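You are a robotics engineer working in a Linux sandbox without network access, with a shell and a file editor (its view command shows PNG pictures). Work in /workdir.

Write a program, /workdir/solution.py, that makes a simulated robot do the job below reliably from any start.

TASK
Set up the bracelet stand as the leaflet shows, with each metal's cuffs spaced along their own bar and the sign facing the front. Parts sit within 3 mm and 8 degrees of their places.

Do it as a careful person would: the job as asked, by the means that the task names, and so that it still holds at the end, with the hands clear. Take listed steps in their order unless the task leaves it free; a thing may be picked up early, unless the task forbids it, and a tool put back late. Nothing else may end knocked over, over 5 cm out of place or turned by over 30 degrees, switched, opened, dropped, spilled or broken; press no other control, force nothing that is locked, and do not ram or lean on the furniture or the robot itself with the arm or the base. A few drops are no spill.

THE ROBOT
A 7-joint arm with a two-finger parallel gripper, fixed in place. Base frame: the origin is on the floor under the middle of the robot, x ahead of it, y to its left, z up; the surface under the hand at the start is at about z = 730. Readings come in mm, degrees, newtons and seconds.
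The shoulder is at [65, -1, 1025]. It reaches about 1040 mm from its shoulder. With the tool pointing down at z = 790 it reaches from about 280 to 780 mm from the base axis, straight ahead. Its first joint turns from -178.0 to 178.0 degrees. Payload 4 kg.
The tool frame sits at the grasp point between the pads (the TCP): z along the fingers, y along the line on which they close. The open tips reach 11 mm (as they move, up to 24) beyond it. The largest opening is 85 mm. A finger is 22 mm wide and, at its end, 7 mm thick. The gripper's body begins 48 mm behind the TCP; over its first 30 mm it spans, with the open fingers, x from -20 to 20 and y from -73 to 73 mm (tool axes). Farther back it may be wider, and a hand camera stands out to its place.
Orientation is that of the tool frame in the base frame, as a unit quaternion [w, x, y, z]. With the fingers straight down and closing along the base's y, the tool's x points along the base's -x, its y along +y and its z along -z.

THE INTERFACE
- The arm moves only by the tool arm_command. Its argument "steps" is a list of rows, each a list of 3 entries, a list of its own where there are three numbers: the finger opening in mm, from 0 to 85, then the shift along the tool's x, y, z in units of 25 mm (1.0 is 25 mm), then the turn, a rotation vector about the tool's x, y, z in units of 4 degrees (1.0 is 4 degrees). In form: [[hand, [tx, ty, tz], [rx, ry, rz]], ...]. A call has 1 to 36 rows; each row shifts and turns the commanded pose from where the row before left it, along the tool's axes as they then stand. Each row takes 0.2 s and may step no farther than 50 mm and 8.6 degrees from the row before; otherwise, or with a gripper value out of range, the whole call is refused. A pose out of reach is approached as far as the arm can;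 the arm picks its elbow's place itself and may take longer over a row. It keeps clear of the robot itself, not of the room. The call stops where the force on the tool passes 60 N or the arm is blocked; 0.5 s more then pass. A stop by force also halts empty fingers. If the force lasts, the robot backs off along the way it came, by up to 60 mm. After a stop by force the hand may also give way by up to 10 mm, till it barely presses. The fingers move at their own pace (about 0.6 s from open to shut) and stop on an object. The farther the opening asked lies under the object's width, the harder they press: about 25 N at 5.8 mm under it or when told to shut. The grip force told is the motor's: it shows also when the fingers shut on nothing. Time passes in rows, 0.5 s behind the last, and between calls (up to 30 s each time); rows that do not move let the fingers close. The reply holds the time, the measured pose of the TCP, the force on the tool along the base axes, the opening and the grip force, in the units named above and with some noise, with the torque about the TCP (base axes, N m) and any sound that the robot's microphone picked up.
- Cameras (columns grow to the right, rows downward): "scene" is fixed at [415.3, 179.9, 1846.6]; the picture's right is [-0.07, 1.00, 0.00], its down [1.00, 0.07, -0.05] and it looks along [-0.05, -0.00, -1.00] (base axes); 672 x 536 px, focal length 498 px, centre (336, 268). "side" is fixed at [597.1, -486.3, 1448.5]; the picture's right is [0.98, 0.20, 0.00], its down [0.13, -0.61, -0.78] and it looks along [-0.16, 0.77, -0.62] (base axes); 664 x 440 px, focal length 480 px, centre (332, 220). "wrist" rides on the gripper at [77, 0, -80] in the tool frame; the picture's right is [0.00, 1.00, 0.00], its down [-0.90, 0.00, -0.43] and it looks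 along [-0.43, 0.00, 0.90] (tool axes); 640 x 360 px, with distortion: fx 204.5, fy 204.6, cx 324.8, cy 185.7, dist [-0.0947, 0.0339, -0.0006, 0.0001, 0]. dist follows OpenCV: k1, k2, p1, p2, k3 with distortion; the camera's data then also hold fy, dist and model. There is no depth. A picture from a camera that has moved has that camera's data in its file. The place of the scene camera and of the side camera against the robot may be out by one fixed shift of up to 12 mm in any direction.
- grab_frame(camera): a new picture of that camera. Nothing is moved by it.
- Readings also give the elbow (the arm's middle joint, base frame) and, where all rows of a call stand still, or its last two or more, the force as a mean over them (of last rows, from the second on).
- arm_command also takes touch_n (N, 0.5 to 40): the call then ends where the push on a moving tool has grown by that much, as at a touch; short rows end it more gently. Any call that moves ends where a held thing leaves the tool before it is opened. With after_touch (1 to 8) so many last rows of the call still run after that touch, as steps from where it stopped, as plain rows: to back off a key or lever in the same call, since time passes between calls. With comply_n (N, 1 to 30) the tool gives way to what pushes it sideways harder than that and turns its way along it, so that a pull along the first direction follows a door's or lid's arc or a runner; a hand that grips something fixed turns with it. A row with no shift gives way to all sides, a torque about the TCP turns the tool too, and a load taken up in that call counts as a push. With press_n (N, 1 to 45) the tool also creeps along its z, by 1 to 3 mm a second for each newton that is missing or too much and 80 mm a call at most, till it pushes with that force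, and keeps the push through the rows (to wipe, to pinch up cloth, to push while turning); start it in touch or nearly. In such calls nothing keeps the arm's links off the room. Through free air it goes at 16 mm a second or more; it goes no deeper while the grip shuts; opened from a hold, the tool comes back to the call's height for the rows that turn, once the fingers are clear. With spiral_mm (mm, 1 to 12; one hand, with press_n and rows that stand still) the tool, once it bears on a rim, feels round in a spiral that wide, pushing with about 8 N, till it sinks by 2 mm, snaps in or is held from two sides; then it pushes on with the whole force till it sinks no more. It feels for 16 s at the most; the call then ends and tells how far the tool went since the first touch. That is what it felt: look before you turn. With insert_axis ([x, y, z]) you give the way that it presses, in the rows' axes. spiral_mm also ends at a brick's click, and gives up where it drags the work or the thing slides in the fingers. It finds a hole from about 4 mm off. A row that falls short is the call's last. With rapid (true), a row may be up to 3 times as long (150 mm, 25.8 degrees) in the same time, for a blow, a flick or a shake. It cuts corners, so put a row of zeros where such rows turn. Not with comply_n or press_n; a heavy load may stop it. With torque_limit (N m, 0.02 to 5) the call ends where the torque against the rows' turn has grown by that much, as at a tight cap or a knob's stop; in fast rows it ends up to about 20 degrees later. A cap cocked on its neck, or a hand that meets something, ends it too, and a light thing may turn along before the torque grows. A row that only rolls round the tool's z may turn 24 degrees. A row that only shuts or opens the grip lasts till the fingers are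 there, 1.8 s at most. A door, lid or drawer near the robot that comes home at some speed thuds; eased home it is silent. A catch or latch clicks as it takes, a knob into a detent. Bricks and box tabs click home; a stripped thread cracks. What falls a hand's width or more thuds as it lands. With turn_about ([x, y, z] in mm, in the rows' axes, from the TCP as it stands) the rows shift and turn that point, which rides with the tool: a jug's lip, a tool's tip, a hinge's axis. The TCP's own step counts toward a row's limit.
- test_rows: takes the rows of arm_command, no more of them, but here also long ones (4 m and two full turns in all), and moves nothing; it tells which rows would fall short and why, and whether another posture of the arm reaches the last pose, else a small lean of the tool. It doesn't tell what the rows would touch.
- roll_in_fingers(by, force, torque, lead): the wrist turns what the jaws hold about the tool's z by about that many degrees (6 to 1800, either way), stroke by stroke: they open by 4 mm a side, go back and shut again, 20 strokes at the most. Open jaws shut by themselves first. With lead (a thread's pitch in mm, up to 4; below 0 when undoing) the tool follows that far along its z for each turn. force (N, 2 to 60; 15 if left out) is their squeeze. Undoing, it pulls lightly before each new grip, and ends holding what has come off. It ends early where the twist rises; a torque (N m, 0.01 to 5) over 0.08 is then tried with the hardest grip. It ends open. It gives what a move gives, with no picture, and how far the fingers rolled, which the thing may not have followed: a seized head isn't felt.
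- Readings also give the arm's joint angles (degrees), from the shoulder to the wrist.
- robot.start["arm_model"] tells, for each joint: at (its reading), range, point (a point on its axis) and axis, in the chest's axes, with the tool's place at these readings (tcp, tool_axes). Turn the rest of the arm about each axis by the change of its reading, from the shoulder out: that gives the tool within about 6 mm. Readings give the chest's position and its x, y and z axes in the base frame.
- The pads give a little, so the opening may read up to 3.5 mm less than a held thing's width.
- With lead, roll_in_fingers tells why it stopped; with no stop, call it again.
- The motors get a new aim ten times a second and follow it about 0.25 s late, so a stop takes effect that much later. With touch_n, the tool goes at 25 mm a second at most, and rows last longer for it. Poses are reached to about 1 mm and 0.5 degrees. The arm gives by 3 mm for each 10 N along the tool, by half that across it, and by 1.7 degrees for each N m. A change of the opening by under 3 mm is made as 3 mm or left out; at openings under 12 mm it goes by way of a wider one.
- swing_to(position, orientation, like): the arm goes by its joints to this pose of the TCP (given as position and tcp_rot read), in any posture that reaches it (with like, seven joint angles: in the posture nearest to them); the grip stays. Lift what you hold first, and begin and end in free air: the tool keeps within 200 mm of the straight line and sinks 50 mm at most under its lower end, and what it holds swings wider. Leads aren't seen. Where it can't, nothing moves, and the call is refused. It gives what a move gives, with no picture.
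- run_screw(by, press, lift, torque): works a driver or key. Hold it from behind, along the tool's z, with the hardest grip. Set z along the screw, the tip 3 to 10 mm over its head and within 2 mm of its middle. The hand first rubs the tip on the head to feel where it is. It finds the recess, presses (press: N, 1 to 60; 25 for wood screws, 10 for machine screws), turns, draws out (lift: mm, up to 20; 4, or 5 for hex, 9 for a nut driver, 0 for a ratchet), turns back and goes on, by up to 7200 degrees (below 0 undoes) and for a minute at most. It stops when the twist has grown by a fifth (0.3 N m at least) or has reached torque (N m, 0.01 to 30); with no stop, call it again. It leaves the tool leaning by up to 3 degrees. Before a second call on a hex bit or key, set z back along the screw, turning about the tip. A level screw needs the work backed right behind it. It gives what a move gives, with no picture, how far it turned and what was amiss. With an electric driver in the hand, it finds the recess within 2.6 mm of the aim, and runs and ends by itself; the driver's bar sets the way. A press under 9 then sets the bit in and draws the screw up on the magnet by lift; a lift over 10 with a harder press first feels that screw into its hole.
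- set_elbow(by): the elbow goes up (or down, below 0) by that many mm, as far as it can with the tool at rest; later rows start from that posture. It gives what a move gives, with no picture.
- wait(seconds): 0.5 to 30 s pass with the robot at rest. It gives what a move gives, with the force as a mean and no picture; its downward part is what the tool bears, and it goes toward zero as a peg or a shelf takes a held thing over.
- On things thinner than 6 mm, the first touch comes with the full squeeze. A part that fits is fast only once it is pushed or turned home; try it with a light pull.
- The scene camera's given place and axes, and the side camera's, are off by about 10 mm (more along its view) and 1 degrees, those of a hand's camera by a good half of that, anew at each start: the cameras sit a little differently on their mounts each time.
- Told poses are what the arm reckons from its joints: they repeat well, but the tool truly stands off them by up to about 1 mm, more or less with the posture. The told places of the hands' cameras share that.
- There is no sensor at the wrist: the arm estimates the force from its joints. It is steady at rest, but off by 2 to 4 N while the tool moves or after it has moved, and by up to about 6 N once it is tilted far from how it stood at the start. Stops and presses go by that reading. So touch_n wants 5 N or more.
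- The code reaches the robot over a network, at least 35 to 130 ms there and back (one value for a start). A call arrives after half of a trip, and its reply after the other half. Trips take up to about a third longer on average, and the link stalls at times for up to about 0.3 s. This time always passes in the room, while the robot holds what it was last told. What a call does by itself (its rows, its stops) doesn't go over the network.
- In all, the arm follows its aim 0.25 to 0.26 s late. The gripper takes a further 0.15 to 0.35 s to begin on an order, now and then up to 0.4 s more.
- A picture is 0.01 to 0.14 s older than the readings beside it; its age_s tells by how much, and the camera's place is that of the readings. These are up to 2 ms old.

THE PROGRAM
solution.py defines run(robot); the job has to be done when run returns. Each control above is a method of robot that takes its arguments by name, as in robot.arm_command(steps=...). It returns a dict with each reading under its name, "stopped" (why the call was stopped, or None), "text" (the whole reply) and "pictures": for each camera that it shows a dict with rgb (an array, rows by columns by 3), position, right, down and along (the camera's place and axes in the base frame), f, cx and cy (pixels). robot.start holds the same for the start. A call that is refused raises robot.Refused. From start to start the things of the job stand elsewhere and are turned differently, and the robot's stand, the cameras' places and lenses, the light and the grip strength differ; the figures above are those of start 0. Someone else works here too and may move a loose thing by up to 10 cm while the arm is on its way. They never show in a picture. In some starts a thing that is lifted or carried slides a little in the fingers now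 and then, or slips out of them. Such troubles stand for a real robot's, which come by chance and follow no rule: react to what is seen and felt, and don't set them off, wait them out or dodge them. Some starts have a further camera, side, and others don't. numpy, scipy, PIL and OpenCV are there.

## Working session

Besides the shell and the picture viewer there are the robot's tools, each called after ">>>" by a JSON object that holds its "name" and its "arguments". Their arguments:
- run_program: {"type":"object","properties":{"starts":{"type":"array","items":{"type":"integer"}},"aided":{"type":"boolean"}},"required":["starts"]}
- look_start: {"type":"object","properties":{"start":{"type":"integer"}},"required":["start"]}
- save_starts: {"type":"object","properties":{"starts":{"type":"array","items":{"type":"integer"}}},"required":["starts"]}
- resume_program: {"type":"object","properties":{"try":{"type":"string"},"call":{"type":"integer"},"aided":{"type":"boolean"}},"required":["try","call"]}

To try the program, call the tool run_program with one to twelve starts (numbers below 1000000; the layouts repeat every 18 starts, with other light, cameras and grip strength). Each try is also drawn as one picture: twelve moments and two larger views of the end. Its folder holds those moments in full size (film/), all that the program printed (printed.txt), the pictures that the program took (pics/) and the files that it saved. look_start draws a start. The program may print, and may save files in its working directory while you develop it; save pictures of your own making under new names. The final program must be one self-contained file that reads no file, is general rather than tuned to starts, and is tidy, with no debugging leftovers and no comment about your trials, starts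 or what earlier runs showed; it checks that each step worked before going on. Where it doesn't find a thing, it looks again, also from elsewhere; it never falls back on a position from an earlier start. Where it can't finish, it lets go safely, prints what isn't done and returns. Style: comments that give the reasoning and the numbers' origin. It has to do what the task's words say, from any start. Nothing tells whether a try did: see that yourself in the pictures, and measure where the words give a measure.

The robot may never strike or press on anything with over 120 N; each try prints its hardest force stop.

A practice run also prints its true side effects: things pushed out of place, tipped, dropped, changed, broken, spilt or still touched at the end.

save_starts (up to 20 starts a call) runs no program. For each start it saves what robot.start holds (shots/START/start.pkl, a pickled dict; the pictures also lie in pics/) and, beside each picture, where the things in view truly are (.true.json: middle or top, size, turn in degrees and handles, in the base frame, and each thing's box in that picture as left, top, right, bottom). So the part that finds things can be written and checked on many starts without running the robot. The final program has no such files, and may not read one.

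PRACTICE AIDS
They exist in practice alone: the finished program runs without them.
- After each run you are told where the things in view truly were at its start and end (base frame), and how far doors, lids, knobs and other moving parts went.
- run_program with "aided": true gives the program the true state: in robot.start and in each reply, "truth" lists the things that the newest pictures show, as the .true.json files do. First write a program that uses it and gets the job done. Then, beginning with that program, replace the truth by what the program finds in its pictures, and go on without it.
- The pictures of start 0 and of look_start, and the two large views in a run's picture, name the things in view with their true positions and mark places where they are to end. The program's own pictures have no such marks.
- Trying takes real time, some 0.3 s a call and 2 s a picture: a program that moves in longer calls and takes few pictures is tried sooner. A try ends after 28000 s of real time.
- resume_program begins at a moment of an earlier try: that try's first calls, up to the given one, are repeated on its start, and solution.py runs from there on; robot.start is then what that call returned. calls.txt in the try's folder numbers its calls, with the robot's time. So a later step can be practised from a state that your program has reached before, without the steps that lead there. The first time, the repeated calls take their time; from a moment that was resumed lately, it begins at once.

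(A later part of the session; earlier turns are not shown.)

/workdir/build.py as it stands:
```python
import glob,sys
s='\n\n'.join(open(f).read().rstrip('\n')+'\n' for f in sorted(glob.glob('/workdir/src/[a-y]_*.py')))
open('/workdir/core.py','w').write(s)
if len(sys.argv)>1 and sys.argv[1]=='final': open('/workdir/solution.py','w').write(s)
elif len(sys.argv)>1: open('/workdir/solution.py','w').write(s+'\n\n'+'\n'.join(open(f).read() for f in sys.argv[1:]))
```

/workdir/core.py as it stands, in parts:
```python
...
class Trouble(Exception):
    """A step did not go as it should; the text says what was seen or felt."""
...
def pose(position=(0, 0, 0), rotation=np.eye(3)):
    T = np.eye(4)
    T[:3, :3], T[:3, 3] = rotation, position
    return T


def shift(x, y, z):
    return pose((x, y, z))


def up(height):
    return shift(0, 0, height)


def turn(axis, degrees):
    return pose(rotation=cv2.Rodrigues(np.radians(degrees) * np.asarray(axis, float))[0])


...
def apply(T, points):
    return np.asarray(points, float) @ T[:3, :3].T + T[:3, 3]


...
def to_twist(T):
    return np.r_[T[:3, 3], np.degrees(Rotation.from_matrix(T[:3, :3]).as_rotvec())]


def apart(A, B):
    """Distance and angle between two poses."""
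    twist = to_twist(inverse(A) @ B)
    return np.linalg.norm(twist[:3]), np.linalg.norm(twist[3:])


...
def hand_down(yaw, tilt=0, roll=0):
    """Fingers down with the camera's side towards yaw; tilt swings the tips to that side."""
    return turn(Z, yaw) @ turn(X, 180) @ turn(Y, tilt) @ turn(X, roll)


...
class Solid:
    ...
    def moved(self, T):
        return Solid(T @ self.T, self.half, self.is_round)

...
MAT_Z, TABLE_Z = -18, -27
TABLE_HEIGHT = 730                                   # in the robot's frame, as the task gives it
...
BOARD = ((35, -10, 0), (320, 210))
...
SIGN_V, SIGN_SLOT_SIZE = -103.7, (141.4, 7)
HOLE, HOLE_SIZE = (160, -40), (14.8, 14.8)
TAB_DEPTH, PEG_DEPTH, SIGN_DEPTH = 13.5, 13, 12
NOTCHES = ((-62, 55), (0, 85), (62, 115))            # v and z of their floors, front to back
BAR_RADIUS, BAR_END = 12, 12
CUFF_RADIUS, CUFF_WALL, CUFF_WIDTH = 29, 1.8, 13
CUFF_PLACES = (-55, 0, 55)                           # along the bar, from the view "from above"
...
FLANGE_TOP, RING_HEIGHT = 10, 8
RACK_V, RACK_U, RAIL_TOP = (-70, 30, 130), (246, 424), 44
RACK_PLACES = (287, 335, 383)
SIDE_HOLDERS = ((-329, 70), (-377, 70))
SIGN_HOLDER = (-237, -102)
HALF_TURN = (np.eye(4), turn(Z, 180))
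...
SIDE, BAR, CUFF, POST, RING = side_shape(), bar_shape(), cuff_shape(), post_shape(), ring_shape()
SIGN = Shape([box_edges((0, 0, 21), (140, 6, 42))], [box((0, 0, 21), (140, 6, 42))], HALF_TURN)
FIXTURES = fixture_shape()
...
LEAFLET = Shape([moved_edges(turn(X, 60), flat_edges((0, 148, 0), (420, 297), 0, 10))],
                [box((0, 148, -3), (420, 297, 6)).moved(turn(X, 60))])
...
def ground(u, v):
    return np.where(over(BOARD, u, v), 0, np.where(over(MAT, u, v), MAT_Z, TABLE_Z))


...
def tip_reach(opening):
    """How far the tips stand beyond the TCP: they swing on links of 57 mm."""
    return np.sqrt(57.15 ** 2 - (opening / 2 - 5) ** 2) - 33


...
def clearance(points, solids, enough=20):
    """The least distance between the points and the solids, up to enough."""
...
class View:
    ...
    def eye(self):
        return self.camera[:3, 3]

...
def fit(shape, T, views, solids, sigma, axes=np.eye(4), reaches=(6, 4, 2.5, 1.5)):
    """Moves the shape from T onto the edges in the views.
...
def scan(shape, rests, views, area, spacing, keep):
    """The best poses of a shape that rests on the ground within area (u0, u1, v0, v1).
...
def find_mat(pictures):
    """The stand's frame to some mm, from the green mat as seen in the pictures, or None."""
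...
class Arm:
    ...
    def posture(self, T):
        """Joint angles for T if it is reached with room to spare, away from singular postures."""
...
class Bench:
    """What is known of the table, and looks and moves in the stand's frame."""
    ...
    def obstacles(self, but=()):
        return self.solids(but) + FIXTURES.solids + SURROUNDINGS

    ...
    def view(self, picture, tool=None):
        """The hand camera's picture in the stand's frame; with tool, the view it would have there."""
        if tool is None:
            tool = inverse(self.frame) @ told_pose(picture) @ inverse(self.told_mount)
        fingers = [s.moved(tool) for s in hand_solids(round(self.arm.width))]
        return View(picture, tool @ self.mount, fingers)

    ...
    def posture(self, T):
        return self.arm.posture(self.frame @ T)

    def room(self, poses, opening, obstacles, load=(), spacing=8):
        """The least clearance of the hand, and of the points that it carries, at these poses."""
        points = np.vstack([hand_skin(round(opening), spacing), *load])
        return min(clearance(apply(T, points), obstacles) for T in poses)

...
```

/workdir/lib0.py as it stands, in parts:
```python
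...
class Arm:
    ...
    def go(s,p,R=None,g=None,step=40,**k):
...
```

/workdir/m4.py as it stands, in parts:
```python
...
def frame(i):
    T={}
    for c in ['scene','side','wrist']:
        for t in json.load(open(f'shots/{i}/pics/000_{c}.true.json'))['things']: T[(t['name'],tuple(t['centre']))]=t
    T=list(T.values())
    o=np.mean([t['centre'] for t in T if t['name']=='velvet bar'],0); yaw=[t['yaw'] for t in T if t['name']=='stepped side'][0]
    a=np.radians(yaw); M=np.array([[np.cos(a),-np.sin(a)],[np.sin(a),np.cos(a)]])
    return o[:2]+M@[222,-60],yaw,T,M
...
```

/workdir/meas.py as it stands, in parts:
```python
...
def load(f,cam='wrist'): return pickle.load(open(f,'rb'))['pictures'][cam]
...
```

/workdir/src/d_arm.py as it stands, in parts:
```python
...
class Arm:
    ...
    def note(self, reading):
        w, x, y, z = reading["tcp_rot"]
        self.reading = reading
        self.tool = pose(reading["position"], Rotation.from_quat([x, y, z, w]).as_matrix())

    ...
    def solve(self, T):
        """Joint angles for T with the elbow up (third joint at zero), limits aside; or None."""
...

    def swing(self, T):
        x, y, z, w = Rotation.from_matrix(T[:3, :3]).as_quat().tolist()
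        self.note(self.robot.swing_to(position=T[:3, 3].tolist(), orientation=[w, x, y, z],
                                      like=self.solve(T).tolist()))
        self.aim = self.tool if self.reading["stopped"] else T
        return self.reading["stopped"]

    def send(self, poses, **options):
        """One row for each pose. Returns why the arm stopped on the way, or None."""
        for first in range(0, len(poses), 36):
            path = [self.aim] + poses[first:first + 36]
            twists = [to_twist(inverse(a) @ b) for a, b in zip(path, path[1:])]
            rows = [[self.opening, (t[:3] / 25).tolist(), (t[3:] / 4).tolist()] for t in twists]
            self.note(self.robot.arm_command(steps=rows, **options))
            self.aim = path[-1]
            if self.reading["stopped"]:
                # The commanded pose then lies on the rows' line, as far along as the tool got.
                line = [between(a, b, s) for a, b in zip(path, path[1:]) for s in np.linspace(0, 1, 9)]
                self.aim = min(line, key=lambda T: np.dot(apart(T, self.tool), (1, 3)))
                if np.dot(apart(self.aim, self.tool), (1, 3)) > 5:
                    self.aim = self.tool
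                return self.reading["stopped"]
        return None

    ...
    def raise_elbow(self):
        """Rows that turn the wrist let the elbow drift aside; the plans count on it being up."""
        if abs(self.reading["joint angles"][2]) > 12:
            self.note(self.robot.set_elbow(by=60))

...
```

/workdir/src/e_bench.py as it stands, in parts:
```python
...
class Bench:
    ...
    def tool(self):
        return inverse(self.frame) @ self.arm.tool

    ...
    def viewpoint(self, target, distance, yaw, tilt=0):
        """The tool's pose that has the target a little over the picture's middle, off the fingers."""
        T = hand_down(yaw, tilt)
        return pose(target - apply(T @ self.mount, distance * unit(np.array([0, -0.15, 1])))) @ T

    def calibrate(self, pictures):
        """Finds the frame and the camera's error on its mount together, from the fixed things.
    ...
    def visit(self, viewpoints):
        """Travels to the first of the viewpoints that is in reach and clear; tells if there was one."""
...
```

```bash
cd /workdir && cat > src/f_parts.py <<'E'
# ---------------------------------------------------------------- the parts

class Thing:
    """Something loose on the table; T is its pose, or None while that is not known."""

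    def __init__(self, name, shape, T=None):
        self.name, self.shape, self.T = name, shape, T
        self.cached = (None, [])

    def solids(self):
        if self.cached[0] is not self.T:
            self.cached = (self.T, [] if self.T is None else [s.moved(self.T) for s in self.shape.solids])
        return self.cached[1]


class Part(Thing):
    """A part of the stand. Each kind tells:

    width, opening: how thick it is where gripped, and how far the fingers open around it;
    twins: the turns that it may as well have, in the hand and on the stand;
    slack: how far it may be off along and about its own axes when it is looked at;
    rests: its poses over the ground, for a search;
    grips(): poses of the tool in its frame, the best first;
    way_in(goal, attempt): its poses from over its place to where it is let go.
    """
    twins, rests = HALF_TURN, ()
    overlook = 55                                    # mm over the grip, the part shows past the tips

    def __init__(self, name, T=None):
        super().__init__(name, self.shape, T)
        self.goal = None

    def pinch(self, tips, yaw, tilt=0):
        return pose(tips) @ hand_down(yaw, tilt) @ up(-tip_reach(self.width))


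def corner_first(goal, corner, leans, kept=0.0):
    """The way of a tenon into a slot that has only half a mm to spare on each side.

    The part leans, so that one corner of the tenon is lowest. That corner dips in 2 mm short of
    the slot's corner and slides there, a little too far: the arm gives, and the slot's walls set
    the place. Then the part comes upright about that corner, but for the share kept.
    """
    sx, sy = np.sign(corner[:2])

    def at(share, aside, depth):
        lean = turn(Y, sx * leans[0] * min(share, 1) * (share > kept)) @ turn(X, -sy * leans[1] * share)
        return (goal @ shift(corner[0] + sx * aside, corner[1] + sy * aside, -depth)
                @ lean @ pose(-np.array(corner)))

    return [at(1, -2, -28), at(1, -2, -5), at(1, -2, 2), at(1, 1.2, 2.5), at(kept, 0.8, 3.5),
            at(kept, 0, 4.5)]


CORNERS = ((1, -1), (-1, 1), (-1, -1), (1, 1))


class Side(Part):
    shape, width, opening = SIDE, 9, 22
    twins, slack, overlook = (np.eye(4),), (1.5, 1.5, 1, 1, 1, 1), 72

    def grips(self):
        # On the middle step, near over the centre of mass; the high step passes under the palm.
        return [self.pinch((0, 12, 76), yaw, tilt) for tilt in (0, 10, -10, 20) for yaw in (90, -90)]

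    def way_in(self, goal, attempt):
        sx, sy = CORNERS[attempt % 4]
        return corner_first(goal, (4.5 * sx, 60 * sy, -TAB_DEPTH), (6, 3)) + [goal]


class Bar(Part):
    shape, width, opening = BAR, 2 * BAR_RADIUS, 38
    twins, slack = BAR.twins, (3, 3, 0.5, 6, 0.3, 2)

    def grips(self):
        # Off the middle towards the camera, which then has the near end in view.
        return [self.pinch((along, 0, -6), 0, tilt) for tilt in (0, 10, -10, 20, -20)
                for along in (25, 0)]

    def way_in(self, goal, attempt):
        # The notches' chamfers lead it in across; lengthwise the velvet has 1.5 mm to spare.
        aside = shift((0, 1.5, -1.5, 3, -3)[attempt % 5], 0, 0)
        return [aside @ up(height) @ goal for height in (45, 20, 0.3)]


class Cuff(Part):
    shape, width, opening = CUFF, CUFF_WIDTH, 25
    slack, overlook = (3, 1.5, 0.7, 1, 2, 4), 62

    def grips(self):
        # Edge to edge on the front of the arc: over the top the fingers would meet the bar.
        return [self.pinch((0, -25.5 + 0.2 * tilt, -8 - 0.25 * tilt), 90, tilt)
                for tilt in (0, 10, 20, 30, 40)]

    def way_in(self, goal, attempt):
        # The gap passes the bar with 3 mm to spare on either side.
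        aside = shift(0, (0, 2.5, -2.5, 5, -5)[attempt % 5], 0)
        return [aside @ up(74) @ goal, aside @ up(57) @ goal, aside @ up(22) @ goal,
                up(12) @ goal, up(0.3) @ goal]


class Post(Part):
    shape, width, opening = POST, 16.6, 36
    twins, slack, overlook = POST.twins, (3, 3, 0.5, 0.5, 0.5, 0.01), 66
    rests = (up(PEG_DEPTH),)

    def grips(self):
        return [self.pinch((0, 0, 14 + 0.2 * abs(tilt)), yaw, tilt)
                for tilt in (0, 15, -15, 30, -30) for yaw in (0, 15, -15, 30, -30, 45)]

    def way_in(self, goal, attempt):
        # The peg may be turned by 4 degrees at most; later attempts try to either side.
        sx, sy = CORNERS[attempt % 4]
        turned = goal @ turn(Z, (0, 4, -4, 8, -8)[attempt % 5])
        return corner_first(turned, (6.9 * sx, 6.9 * sy, -PEG_DEPTH), (6, 6)) + [turned]


class Ring(Part):
    shape, width, opening = RING, 22, 34
    twins, slack = [turn(Z, angle) for angle in range(0, 360, 15)], (3, 3, 0.3, 0.3, 0.3, 0.01)
    rests = (up(RING_HEIGHT / 2),)

    def grips(self):
        # The lowest corner of the tips stays 1.5 mm over the ground.
        return [self.pinch((0.2 * tilt, 0, 11 * np.sin(np.radians(abs(tilt))) - 2.5), 0, tilt)
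                for tilt in (0, 10, -10, 18, -18, 26, -26)]

    def way_in(self, goal, attempt):
        return [up(height - goal[2, 3]) @ goal for height in (85, 68)] + [up(0.5) @ goal]


class Sign(Part):
    shape, width, opening = SIGN, 6, 14
    twins, slack = (np.eye(4),), (1.5, 1, 1, 1.5, 0.5, 1)

    def grips(self):
        # By its top edge, between two cuffs: the copper cuffs hang only 10 mm behind it.
        return [self.pinch((along, 0, 42 - 8 + 0.1 * abs(tilt)), yaw, tilt)
                for tilt in (0, 10, -10, 20, -20, 30, -30) for along in (27.5, -27.5)
                for yaw in (0, 180)]

    def way_in(self, goal, attempt):
        # It stays leaning to the front, away from the bar, and drops the last mm when let go.
        corner = (70 * CORNERS[attempt % 2][0], -3, 0)
        way = corner_first(goal, corner, (2, 8), kept=0.6)
        return way + [up(-2) @ way[-1]]
E
cat > t2.py <<'E'
from core import *
import pickle,time,sys
from m4 import frame
class R: pass
def bench(i):
    r=R(); r.start=pickle.load(open(f'shots/{i}/start.pkl','rb')); b=Bench(r)
    o,yaw,T,M=frame(i); b.frame=b.surveyed_frame=shift(*o,757)@turn(Z,yaw); return b
def best(b,part,poses,obst):
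    out=[]
    for g in part.grips():
        row=[]
        for t in part.twins:
            Ts=[P@t@g for P in poses]
            if Ts[0][2,2]>-0.6: continue
            if any(b.posture(T) is None for T in Ts): continue
            row.append(b.room([up(0)@T for T in Ts],part.opening,obst,spacing=4))
        out.append(round(max(row),1) if row else None)
    return out
if __name__=='__main__':
  for i in map(int,sys.argv[1:]):
    b=bench(i); print('layout',i)
    sides=[Side('s',shift(*p,-4.5)) for p in SIDE_HOLDERS]
    bars=[Bar('b',shift(u,60,-6)@turn(Z,90)) for u in (-167,-222,-277)]
    cuffs=[Cuff('c',shift(u,v,17)) for v in RACK_V for u in RACK_PLACES]
    sign=Sign('sign',shift(*SIGN_HOLDER,-18)); post=Post('p',shift(200,200,-14)); ring=Ring('r',shift(0,-150,-23))
    b.things=sides+bars+cuffs+[sign,post,ring]
    goals=[shift(100,0,0),shift(-100,0,0)]+[shift(0,v,z+6) for v,z in NOTCHES]+[shift(u,v,z+6-15.2) for v,z in NOTCHES[::-1] for u in CUFF_PLACES]+[shift(*HOLE,0),shift(*HOLE,14),shift(0,SIGN_V,-12)]
    for p,g in zip(sides+bars+cuffs+[post,ring,sign],goals):
        t=time.time(); ob=b.obstacles([p])
        print(p.name,p.T[:3,3],'pick',best(b,p,[p.T,up(p.overlook)@p.T],ob)[:14],'place',best(b,p,p.way_in(g,0),ob)[:14],round(time.time()-t,1)); p.T=g
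E
python3 build.py; python3 t2.py 3 6 11
```

```text
layout 3
s [-329.    70.    -4.5] pick [np.float64(3.0), np.float64(3.0), np.float64(11.7), None, None, np.float64(11.7), np.float64(14.6), None] place [20, None, 20, None, 20, 20, 20, None] 0.1
s [-377.    70.    -4.5] pick [None, None, 20, None, None, 20, 20, None] place [20, None, 20, None, 20, None, 20, None] 0.1
b [-167.   60.   -6.] pick [np.float64(-4.4), np.float64(-4.4), np.float64(-4.4), np.float64(-4.4), np.float64(-0.3), np.float64(-4.4), np.float64(-4.4), np.float64(-4.4), None, np.float64(-4.4)] place [20, 20, 20, 20, 20, 20, 20, 20, 20, 20] 0.3
b [-222.   60.   -6.] pick [np.float64(7.3), np.float64(7.3), np.float64(5.4), np.float64(5.4), np.float64(5.4), np.float64(5.4), np.float64(3.5), np.float64(3.5), np.float64(3.5), np.float64(3.5)] place [20, 20, 20, 20, 20, 20, 20, 20, 20, 20] 0.3
b [-277.   60.   -6.] pick [np.float64(7.3), np.float64(7.3), np.float64(5.4), np.float64(5.4), np.float64(5.4), np.float64(5.4), np.float64(3.5), np.float64(3.5), np.float64(3.5), np.float64(3.5)] place [20, 20, 20, 20, 20, 20, 20, 20, 20, 20] 0.3
c [287. -70.  17.] pick [np.float64(5.7), np.float64(8.8), np.float64(12.3), np.float64(12.1), np.float64(10.3)] place [np.float64(2.5), np.float64(0.8), np.float64(-0.5), None, None] 0.2
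c [335. -70.  17.] pick [np.float64(7.4), np.float64(11.8), np.float64(13.6), np.float64(14.3), np.float64(10.3)] place [np.float64(2.5), np.float64(0.8), np.float64(-0.5), None, None] 0.2
c [383. -70.  17.] pick [np.float64(5.7), np.float64(8.8), np.float64(12.3), np.float64(12.1), np.float64(10.3)] place [np.float64(2.5), np.float64(0.8), np.float64(-0.5), None, None] 0.1
c [287.  30.  17.] pick [np.float64(5.7), np.float64(8.8), np.float64(12.3), np.float64(12.1), np.float64(3.0)] place [np.float64(2.5), np.float64(0.8), np.float64(-0.5), None, None] 0.2
c [335.  30.  17.] pick [np.float64(7.4), np.float64(11.8), np.float64(13.6), np.float64(14.3), np.float64(10.2)] place [np.float64(2.5), np.float64(0.8), np.float64(-0.5), None, None] 0.2
c [383.  30.  17.] pick [np.float64(5.7), np.float64(8.8), np.float64(12.3), np.float64(12.1), np.float64(3.0)] place [np.float64(2.5), np.float64(0.8), np.float64(-0.5), None, None] 0.2
c [287. 130.  17.] pick [None, np.float64(8.8), np.float64(12.3), np.float64(12.1), np.float64(3.0)] place [np.float64(2.5), np.float64(0.8), None, None, None] 0.1
c [335. 130.  17.] pick [None, np.float64(11.8), np.float64(13.6), np.float64(14.3), np.float64(10.2)] place [np.float64(2.5), np.float64(0.8), None, None, None] 0.2
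c [383. 130.  17.] pick [None, None, np.float64(12.3), np.float64(12.1), np.float64(3.0)] place [np.float64(2.5), np.float64(0.8), None, None, None] 0.1
p [200. 200. -14.] pick [None, None, None, None, None, None, np.float64(19.5), np.float64(19.5), np.float64(18.3), np.float64(19.5), np.float64(15.5), np.float64(19.5), np.float64(19.5), np.float64(19.5)] place [np.float64(15.4), np.float64(15.4), np.float64(15.4), np.float64(3.6), np.float64(11.6), np.float64(1.0), np.float64(15.5), np.float64(15.5), np.float64(15.5), np.float64(4.6), np.float64(15.5), np.float64(12.7), np.float64(15.5), np.float64(15.5)] 6.2
r [   0. -150.  -23.] pick [np.float64(2.5), np.float64(-0.6), np.float64(-3.1), np.float64(-2.1), np.float64(-2.1), np.float64(-2.0), np.float64(-0.7)] place [np.float64(3.8), np.float64(4.8), np.float64(4.8), np.float64(4.8), np.float64(4.8), np.float64(4.3), np.float64(4.3)] 6.5
sign [-237. -102.  -18.] pick [20, 20, 20, 20, 20, 20, 20, 20, 20, 20, 20, 20, 20, 20] place [np.float64(-0.1), np.float64(-0.1), np.float64(-0.1), np.float64(-0.1), np.float64(-1.6), np.float64(-1.6), np.float64(-1.6), np.float64(-1.6), np.float64(-1.6), np.float64(-1.6), np.float64(-1.6), np.float64(-1.6), np.float64(-3.8), np.float64(-3.8)] 2.6
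layout 6
s [-329.    70.    -4.5] pick [np.float64(3.0), np.float64(3.0), np.float64(11.7), np.float64(-2.3), np.float64(-2.3), np.float64(11.7), np.float64(14.6), np.float64(-4.1)] place [20, 20, 20, 20, 20, 20, 20, None] 0.2
s [-377.    70.    -4.5] pick [20, 20, 20, 20, 20, 20, 20, 20] place [20, None, 20, None, 20, None, None, None] 0.1
b [-167.   60.   -6.] pick [np.float64(-4.4), np.float64(-4.4), None, None, np.float64(-0.3), np.float64(-4.4), None, None, np.float64(3.5), np.float64(-4.4)] place [20, 20, 20, 20, 20, 20, 20, 20, 20, 20] 0.3
b [-222.   60.   -6.] pick [np.float64(7.3), np.float64(7.3), None, None, np.float64(5.4), np.float64(5.4), None, None, np.float64(3.5), np.float64(3.5)] place [20, 20, 20, 20, 20, 20, 20, 20, 20, 20] 0.3
b [-277.   60.   -6.] pick [np.float64(7.3), np.float64(7.3), np.float64(5.4), None, np.float64(5.4), np.float64(5.4), None, None, np.float64(3.5), np.float64(3.5)] place [20, 20, 20, 20, 20, 20, 20, 20, 20, 20] 0.3
c [287. -70.  17.] pick [np.float64(5.7), np.float64(8.8), np.float64(12.3), np.float64(12.1), np.float64(10.3)] place [np.float64(2.5), np.float64(0.8), None, None, None] 0.2
c [335. -70.  17.] pick [np.float64(7.4), np.float64(11.8), np.float64(13.6), np.float64(14.3), np.float64(10.3)] place [np.float64(2.5), np.float64(0.8), None, None, None] 0.2
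c [383. -70.  17.] pick [np.float64(5.7), np.float64(8.8), np.float64(12.3), np.float64(12.1), np.float64(10.3)] place [np.float64(2.5), np.float64(0.8), np.float64(-0.5), np.float64(-1.4), None] 0.2
c [287.  30.  17.] pick [np.float64(5.7), np.float64(8.8), np.float64(12.3), np.float64(12.1), np.float64(3.0)] place [np.float64(2.5), np.float64(0.8), None, None, None] 0.2
c [335.  30.  17.] pick [np.float64(7.4), np.float64(11.8), np.float64(13.6), np.float64(14.3), np.float64(10.2)] place [np.float64(2.5), np.float64(0.8), None, None, None] 0.2
c [383.  30.  17.] pick [np.float64(5.7), np.float64(8.8), np.float64(12.3), np.float64(12.1), np.float64(3.0)] place [np.float64(2.5), np.float64(0.8), None, None, None] 0.2
c [287. 130.  17.] pick [np.float64(5.7), np.float64(8.8), np.float64(12.3), np.float64(12.1), np.float64(3.0)] place [None, None, None, None, None] 0.1
c [335. 130.  17.] pick [np.float64(7.4), np.float64(11.8), np.float64(13.6), np.float64(14.3), np.float64(10.2)] place [np.float64(2.5), None, None, None, None] 0.1
c [383. 130.  17.] pick [np.float64(5.7), np.float64(8.8), np.float64(12.3), np.float64(12.1), np.float64(3.0)] place [np.float64(2.5), None, None, None, None] 0.2
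p [200. 200. -14.] pick [np.float64(19.4), np.float64(19.4), np.float64(19.4), np.float64(19.4), np.float64(19.4), np.float64(19.4), 20, 20, np.float64(19.5), 20, np.float64(19.5), np.float64(19.5), 20, 20] place [np.float64(15.4), np.float64(15.4), np.float64(15.4), np.float64(3.6), np.float64(11.6), np.float64(1.0), np.float64(-1.7), np.float64(1.5), np.float64(15.5), np.float64(4.6), np.float64(15.5), np.float64(12.7), np.float64(15.5), np.float64(15.5)] 4.9
r [   0. -150.  -23.] pick [None, None, None, None, np.float64(-3.6), None, np.float64(-3.4)] place [np.float64(3.8), np.float64(4.8), np.float64(4.8), np.float64(4.8), np.float64(4.8), np.float64(4.3), np.float64(4.3)] 4.0
sign [-237. -102.  -18.] pick [None, None, 20, 20, 20, None, 20, None, None, 20, None, 20, 20, None] place [None, None, None, None, None, None, None, None, np.float64(-1.6), None, None, None, None, None] 0.5
layout 11
s [-329.    70.    -4.5] pick [np.float64(3.0), None, np.float64(11.7), None, np.float64(-2.3), np.float64(11.7), None, None] place [20, 20, 20, 20, 20, 20, 20, 20] 0.2
s [-377.    70.    -4.5] pick [20, 20, 20, None, 20, 20, 20, None] place [20, None, 20, None, 20, 20, None, None] 0.1
b [-167.   60.   -6.] pick [np.float64(-4.4), np.float64(-4.4), None, None, np.float64(-0.3), np.float64(-4.4), None, None, np.float64(3.5), np.float64(-4.4)] place [20, 20, 20, 20, 20, 20, 20, 20, 20, 20] 0.3
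b [-222.   60.   -6.] pick [np.float64(7.3), np.float64(7.3), None, None, np.float64(5.4), np.float64(5.4), None, None, np.float64(3.5), np.float64(3.5)] place [20, 20, 20, 20, 20, 20, 20, 20, 20, 20] 0.3
b [-277.   60.   -6.] pick [np.float64(7.3), np.float64(7.3), None, None, np.float64(5.4), np.float64(5.4), None, None, np.float64(3.5), np.float64(3.5)] place [20, 20, 20, 20, 20, 20, 20, 20, 20, 20] 0.2
c [287. -70.  17.] pick [np.float64(5.7), np.float64(8.8), np.float64(12.3), np.float64(12.1), np.float64(10.3)] place [np.float64(2.5), np.float64(0.8), np.float64(-0.5), np.float64(-1.4), None] 0.2
c [335. -70.  17.] pick [np.float64(7.4), np.float64(11.8), np.float64(13.6), np.float64(14.3), np.float64(10.3)] place [np.float64(2.5), np.float64(0.8), np.float64(-0.5), np.float64(-1.4), None] 0.3
c [383. -70.  17.] pick [np.float64(5.7), np.float64(8.8), np.float64(12.3), np.float64(12.1), np.float64(10.3)] place [np.float64(2.5), np.float64(0.8), np.float64(-0.5), np.float64(-1.4), np.float64(-1.9)] 0.3
c [287.  30.  17.] pick [np.float64(5.7), np.float64(8.8), np.float64(12.3), np.float64(12.1), np.float64(3.0)] place [np.float64(2.5), np.float64(0.8), None, None, None] 0.2
c [335.  30.  17.] pick [np.float64(7.4), np.float64(11.8), np.float64(13.6), np.float64(14.3), np.float64(10.2)] place [np.float64(2.5), np.float64(0.8), np.float64(-0.5), None, None] 0.3
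c [383.  30.  17.] pick [np.float64(5.7), np.float64(8.8), np.float64(12.3), np.float64(12.1), np.float64(3.0)] place [np.float64(2.5), np.float64(0.8), np.float64(-0.5), np.float64(-1.4), None] 0.4
c [287. 130.  17.] pick [np.float64(5.7), np.float64(8.8), np.float64(12.3), np.float64(12.1), np.float64(3.0)] place [np.float64(2.5), None, None, None, None] 0.2
c [335. 130.  17.] pick [np.float64(7.4), np.float64(11.8), np.float64(13.6), np.float64(14.3), np.float64(10.2)] place [np.float64(2.5), np.float64(-3.2), None, None, None] 0.3
c [383. 130.  17.] pick [None, np.float64(8.8), np.float64(12.3), np.float64(12.1), np.float64(3.0)] place [np.float64(2.5), np.float64(0.8), np.float64(-0.5), np.float64(-11.0), None] 0.5
p [200. 200. -14.] pick [np.float64(19.4), np.float64(19.4), np.float64(19.4), np.float64(19.4), np.float64(19.4), np.float64(19.4), np.float64(19.5), 20, np.float64(19.5), 20, np.float64(19.5), np.float64(19.5), np.float64(19.5), 20] place [np.float64(15.4), np.float64(15.4), np.float64(15.4), np.float64(3.6), np.float64(11.6), np.float64(1.0), np.float64(4.9), np.float64(1.5), np.float64(15.5), np.float64(4.6), np.float64(15.5), np.float64(12.7), np.float64(15.5), np.float64(15.5)] 5.2
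r [   0. -150.  -23.] pick [None, np.float64(0.5), np.float64(-3.1), None, np.float64(-2.1), None, np.float64(0.8)] place [np.float64(3.8), np.float64(4.8), np.float64(4.8), np.float64(4.8), np.float64(4.8), np.float64(4.3), np.float64(4.3)] 4.3
sign [-237. -102.  -18.] pick [None, None, None, None, None, None, 20, None, None, None, None, 20, None, None] place [np.float64(-0.1), None, None, None, None, None, None, None, np.float64(-1.6), None, np.float64(-1.6), None, None, None] 0.7
```

```bash
cd /workdir && cat > src/g_survey.py <<'E'
# ---------------------------------------------------------------- finding things

WORK_AREA = (-440, 560, -190, 260)                   # u and v: the mat, and a hand's width around it


def near_views(bench, target, distance, yaw, tilt):
    """Viewpoints onto target, those most like the one asked for first."""
    choices = itertools.product(range(-180, 180, 15), range(-30, 50, 10), (0, 30, 60))
    for by, new_tilt, farther in sorted(choices, key=lambda c: abs(c[0]) / 2 + abs(c[1] - tilt) + c[2] / 2):
        yield bench.viewpoint(target, distance + farther, yaw + by, new_tilt)


def find_stand(bench):
    """Sets the frame to some mm and leaves the hand high over the base board."""
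    arm, pictures = bench.arm, bench.robot.start["pictures"]
    frame = find_mat(pictures.values())
    for swing in (0, 50, -50):
        if frame is None:                            # the arm may have hidden the mat: look past it
            arm.swing(turn(Z, swing) @ shift(450, 0, TABLE_HEIGHT + 380) @ hand_down(0, 15))
            frame = find_mat([bench.picture(camera) for camera in pictures])
    if frame is None:
        raise Trouble("the mat with the kit is not to be seen")
    bench.frame = bench.surveyed_frame = frame
    overview = next(T for T in near_views(bench, BOARD[0], 440, 90, 20) if bench.posture(T) is not None)
    if arm.swing(frame @ overview):
        raise Trouble("the arm stopped on its way over the mat")
    picture = bench.picture()
    closer = find_mat([picture])
    if closer is not None and apart(closer, frame)[0] < 60:
        bench.frame = bench.surveyed_frame = closer
    return picture


def tour(bench, shift_by=0):
    """Pictures of the whole work area. They differ widely in direction, which is what tells the
    camera's error on its mount from an error in the stand's place."""
    pictures = []
    for u, v, yaw, tilt in ((-240, 30, 90, 0), (-90, 150, 170, -10), (-20, -60, 180, -20),
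                            (110, 170, 90, 30), (340, 170, 45, 20), (440, 20, 45, 25),
                            (250, -70, 0, -10)):
        if bench.visit(near_views(bench, (u + shift_by, v, MAT_Z), 270, yaw + shift_by, tilt)):
            pictures.append(bench.picture())
    return pictures


def refit(bench, part, views, T=None, slack=None):
    """Fits the part, from T or where it is thought to be. Returns the pose and how well it fits."""
    others = bench.solids([part]) + FIXTURES.solids
    T, share, seen = fit(part.shape, part.T if T is None else T, views, others, slack or part.slack)
    return T, share * min(1, seen / 15)


def candidates(bench, part, views, area):
    """Poses in the area that fit the part's shape, with their scores, the best first."""
    taken = bench.solids([part]) + FIXTURES.solids
    found = []
    for T in scan(part.shape, part.rests, views, area, 2.5, 14):
        close = sorted(views, key=lambda view: np.linalg.norm(view.eye - T[:3, 3]))[:4]
        T, score = refit(bench, part, close, T)
        free = clearance(apply(T, part.shape.skin), taken) > -2.5
        if free and all(apart(T, other)[0] > 8 for other, _ in found):
            found.append((T, score))
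    return sorted(found, key=lambda result: -result[1])


def find_leaflet(views):
    rests = [turn(Z, yaw) for yaw in range(-15, 16, 3)]
    fits = [fit(LEAFLET, T, views, [], (20, 20, 2, 2, 0.2, 4), reaches=(9, 6, 4, 2.5))
            for T in scan(LEAFLET, rests, views, (-90, 180, 200, 380), 4, 6)]
    return max(fits, key=lambda result: result[1], default=(None, 0, 0))[:2]
E
cat > dbg.py <<'E'
# ======== practice only
import pickle, time as _time, traceback, copy, os
class Recorder:
    def __init__(s, robot, replay=()):
        s.robot, s.log, s.replay = robot, [], list(replay)
        s.start = robot.start
        if s.replay: s.start = s.replay.pop(0)[2]
        s.log.append(('start', {}, s.start)); s.t0=_time.time()
    def __getattr__(s, name):
        if name == 'Refused': return s.robot.Refused
        def call(**k):
            r = s.replay.pop(0)[2] if s.replay else getattr(s.robot, name)(**k)
            s.log.append((name, k, r))
            return r
        return call
    def save(s):
        out=[]
        for n,k,r in s.log:
            r=dict(r)
            if r.get('pictures'):
                r['pictures']={c:dict(p,rgb=cv2.imencode('.png',p['rgb'])[1]) for c,p in r['pictures'].items()}
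            out.append((n,k,r))
        pickle.dump(out,open('log.pkl','wb'))
def load_log(f):
    log=pickle.load(open(f,'rb'))
    for n,k,r in log:
        for p in (r.get('pictures') or {}).values(): p['rgb']=cv2.imdecode(p['rgb'],1)
    return log
np.set_printoptions(precision=2,suppress=True,linewidth=200)
E
cat > x_survey.py <<'E'
def kit():
    sides=[Side('s',shift(*p,-4.5)) for p in SIDE_HOLDERS]
    bars=[Bar('b',shift(u,60,-6)@turn(Z,90)) for u in (-167,-222,-277)]
    cuffs=[Cuff('c',shift(u,v,17)) for v in RACK_V for u in RACK_PLACES]
    return sides+bars+cuffs+[Sign('sign',shift(*SIGN_HOLDER,-18)),Thing('leaflet',LEAFLET,shift(50,230,TABLE_Z))]
def run(robot):
    r=Recorder(robot)
    try:
        b=Bench(r); b.things=kit()
        pics=[find_stand(b)]; print('frame',to_twist(b.frame),b.arm.reading['joint angles'])
        pics+=tour(b)
        print('share',b.calibrate(pics),to_twist(b.frame),to_twist(b.mount_error),len(pics))
        print([ (n,x['clock'],x['joint angles'][2]) for n,k,x in r.log if 'joint angles' in x])
    except Exception: traceback.print_exc(file=__import__('sys').stdout)
    r.save()
E
python3 build.py dbg.py x_survey.py
```

```text
(no output)
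```

>>> {"name": "run_program", "arguments": {"starts": [2,6]}}

```text
start 2: the program ran to its end; ended at 34 s after 22 calls; force stops 0; side effects: none; picture: runs/008_start2/film.png
truly, at the start (base frame, mm): stepped side middle [182.0, 583.0, 811.0], turned -45.0 degrees; stepped side middle [216.0, 549.0, 811.0], turned -45.0 degrees; velvet bar middle [245.0, 506.0, 751.0], turned 45.0 degrees; velvet bar middle [284.0, 467.0, 751.0], turned 45.0 degrees; velvet bar middle [323.0, 428.0, 751.0], turned 45.0 degrees; copper cuff middle [657.0, 52.0, 776.0], turned -45.0 degrees; copper cuff middle [552.0, 15.0, 776.0], turned -45.0 degrees; copper cuff middle [762.0, 88.0, 776.0], turned -45.0 degrees; brass cuff middle [620.0, -53.0, 776.0], turned -45.0 degrees; brass cuff middle [623.0, 86.0, 776.0], turned -45.0 degrees; brass cuff middle [728.0, 122.0, 776.0], turned -45.0 degrees; aluminium cuff middle [694.0, 156.0, 776.0], turned -45.0 degrees; aluminium cuff middle [691.0, 18.0, 776.0], turned -45.0 degrees; aluminium cuff middle [586.0, -19.0, 776.0], turned -45.0 degrees; shop sign middle [159.0, 363.0, 760.0], turned -45.0 degrees; ring post middle [663.0, 230.0, 776.0], turned -20.0 degrees
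truly, at the end (base frame, mm): stepped side middle [182.0, 583.0, 811.0], turned -45.0 degrees; stepped side middle [216.0, 549.0, 811.0], turned -45.0 degrees; velvet bar middle [245.0, 506.0, 751.0], turned 45.0 degrees; velvet bar middle [284.0, 467.0, 751.0], turned 45.0 degrees; velvet bar middle [323.0, 428.0, 751.0], turned 45.0 degrees; copper cuff middle [657.0, 52.0, 776.0], turned -45.0 degrees; copper cuff middle [552.0, 15.0, 776.0], turned -45.0 degrees; copper cuff middle [762.0, 88.0, 776.0], turned -45.0 degrees; brass cuff middle [620.0, -53.0, 776.0], turned -45.0 degrees; brass cuff middle [623.0, 86.0, 776.0], turned -45.0 degrees; brass cuff middle [728.0, 122.0, 776.0], turned -45.0 degrees; aluminium cuff middle [694.0, 156.0, 776.0], turned -45.0 degrees; aluminium cuff middle [691.0, 18.0, 776.0], turned -45.0 degrees; aluminium cuff middle [586.0, -19.0, 776.0], turned -45.0 degrees; shop sign middle [159.0, 363.0, 760.0], turned -45.0 degrees; ring post middle [663.0, 230.0, 776.0], turned -20.0 degrees
frame [400. 272. 757.   0.   0. -45.] [27.1, -7.8, 1.7, 108.1, -7.2, 60.9, 21.7]
share 0.9672811059907834 [398.27 267.43 757.09   0.02   0.1  -45.04] [ 2.12  6.13 11.13  0.24  0.15  0.19] 8
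[('start', 0.0, 86.5), ('swing_to', 7.3, 1.7), ('arm_command', 10.9, -9.9), ('arm_command', 14.3, -23.2), ('set_elbow', 15.4, -17.6), ('arm_command', 17.5, -18.9), ('set_elbow', 18.4, -18.8), ('arm_command', 22.4, -16.9), ('set_elbow', 23.3, -16.8), ('arm_command', 25.8, 18.3), ('set_elbow', 26.6, 18.3), ('arm_command', 28.7, 13.3), ('set_elbow', 29.7, 13.4), ('arm_command', 32.3, 24.1), ('set_elbow', 33.5, 13.9)]

start 6: the program ran to its end; ended at 1 s after 1 calls; force stops 0; side effects: none; picture: runs/008_start6/film.png
truly, at the start (base frame, mm): stepped side middle [441.0, 284.0, 811.0], turned -90.0 degrees; stepped side middle [441.0, 236.0, 811.0], turned -90.0 degrees; velvet bar middle [431.0, 184.0, 751.0], turned 0.0 degrees; velvet bar middle [431.0, 129.0, 751.0], turned 0.0 degrees; velvet bar middle [431.0, 74.0, 751.0], turned 0.0 degrees; copper cuff middle [401.0, -428.0, 776.0], turned -90.0 degrees; copper cuff middle [301.0, -380.0, 776.0], turned -90.0 degrees; copper cuff middle [501.0, -476.0, 776.0], turned -90.0 degrees; brass cuff middle [301.0, -476.0, 776.0], turned -90.0 degrees; brass cuff middle [401.0, -380.0, 776.0], turned -90.0 degrees; brass cuff middle [501.0, -428.0, 776.0], turned -90.0 degrees; aluminium cuff middle [501.0, -380.0, 776.0], turned -90.0 degrees; aluminium cuff middle [401.0, -476.0, 776.0], turned -90.0 degrees; aluminium cuff middle [301.0, -428.0, 776.0], turned -90.0 degrees; shop sign middle [269.0, 144.0, 760.0], turned -90.0 degrees; ring post middle [532.0, -329.0, 776.0], turned 55.0 degrees
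truly, at the end (base frame, mm): stepped side middle [441.0, 284.0, 811.0], turned -90.0 degrees; stepped side middle [441.0, 236.0, 811.0], turned -90.0 degrees; velvet bar middle [431.0, 184.0, 751.0], turned 0.0 degrees; velvet bar middle [431.0, 129.0, 751.0], turned 0.0 degrees; velvet bar middle [431.0, 74.0, 751.0], turned 0.0 degrees; copper cuff middle [401.0, -428.0, 776.0], turned -90.0 degrees; copper cuff middle [301.0, -380.0, 776.0], turned -90.0 degrees; copper cuff middle [501.0, -476.0, 776.0], turned -90.0 degrees; brass cuff middle [301.0, -476.0, 776.0], turned -90.0 degrees; brass cuff middle [401.0, -380.0, 776.0], turned -90.0 degrees; brass cuff middle [501.0, -428.0, 776.0], turned -90.0 degrees; aluminium cuff middle [501.0, -380.0, 776.0], turned -90.0 degrees; aluminium cuff middle [401.0, -476.0, 776.0], turned -90.0 degrees; aluminium cuff middle [301.0, -428.0, 776.0], turned -90.0 degrees; shop sign middle [269.0, 144.0, 760.0], turned -90.0 degrees; ring post middle [532.0, -329.0, 776.0], turned 55.0 degrees
Traceback (most recent call last):
  File "solution.py", line 1136, in run
    pics=[find_stand(b)]; print('frame',to_twist(b.frame),b.arm.reading['joint angles'])
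          ~~~~~~~~~~^^^
  File "solution.py", line 1049, in find_stand
    if arm.swing(frame @ overview):
       ~~~~~~~~~^^^^^^^^^^^^^^^^^^
  File "solution.py", line 656, in swing
    self.note(self.robot.swing_to(position=T[:3, 3].tolist(), orientation=[w, x, y, z],
              ~~~~~~~~~~~~~~~~~~~^^^^^^^^^^^^^^^^^^^^^^^^^^^^^^^^^^^^^^^^^^^^^^^^^^^^^^
  File "solution.py", line 1108, in call
    r = s.replay.pop(0)[2] if s.replay else getattr(s.robot, name)(**k)
                                            ~~~~~~~~~~~~~~~~~~~~~~^^^^^
Refused: it found no way there; nothing moved
```

```bash
cd /workdir && python3 - <<'E'
s=open('src/d_arm.py').read()
a=s.index('    def swing(self, T):'); b=s.index('    def send(self')
s=s[:a]+'''    def face(self, azimuth):
        """Takes up a plain posture high over the table: elbow up, camera away from the base."""
        for radius, height, tilt in itertools.product((470, 530), (330, 390), (0, 15)):
            T = turn(Z, azimuth) @ shift(radius, 0, TABLE_HEIGHT + height) @ hand_down(0, tilt)
            x, y, z, w = Rotation.from_matrix(T[:3, :3]).as_quat().tolist()
            try:
                self.note(self.robot.swing_to(position=T[:3, 3].tolist(), orientation=[w, x, y, z],
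                                              like=self.solve(T).tolist()))
            except self.robot.Refused:
                continue
            self.aim = self.tool if self.reading["stopped"] else T
            return not self.reading["stopped"]
        return False

'''+s[b:]
s=s.replace('["joint angles"][2]) > 12','["joint angles"][2]) > 25')
open('src/d_arm.py','w').write(s)
s=open('src/g_survey.py').read()
a=s.index('def find_stand'); b=s.index('def tour')
s=s[:a]+'''def find_stand(bench):
    """Sets the frame to some mm. Returns a picture from high over the base board."""
    arm, pictures = bench.arm, bench.robot.start["pictures"]
    frame = find_mat(pictures.values())
    azimuth = np.degrees(np.arctan2(arm.tool[1, 3], arm.tool[0, 3]))
    if not any(arm.face(share * azimuth) for share in (1, 0.7, 0.3)):
        raise Trouble("the arm does not get into its working posture")
    for azimuth in (0, 45, 0, -45):
        if frame is None and arm.face(azimuth):      # the arm may have hidden the mat: look past it
            frame = find_mat([bench.picture(camera) for camera in pictures])
    if frame is None:
        raise Trouble("the mat with the kit is not to be seen")
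    bench.frame = bench.surveyed_frame = frame
    bench.visit(near_views(bench, BOARD[0], 430, 90, 0))
    picture = bench.picture()
    closer = find_mat([picture])
    if closer is not None and apart(closer, frame)[0] < 60:
        bench.frame = bench.surveyed_frame = closer
    return picture


'''+s[b:]
open('src/g_survey.py','w').write(s)
E
python3 build.py dbg.py x_survey.py
```

```text
(no output)
```

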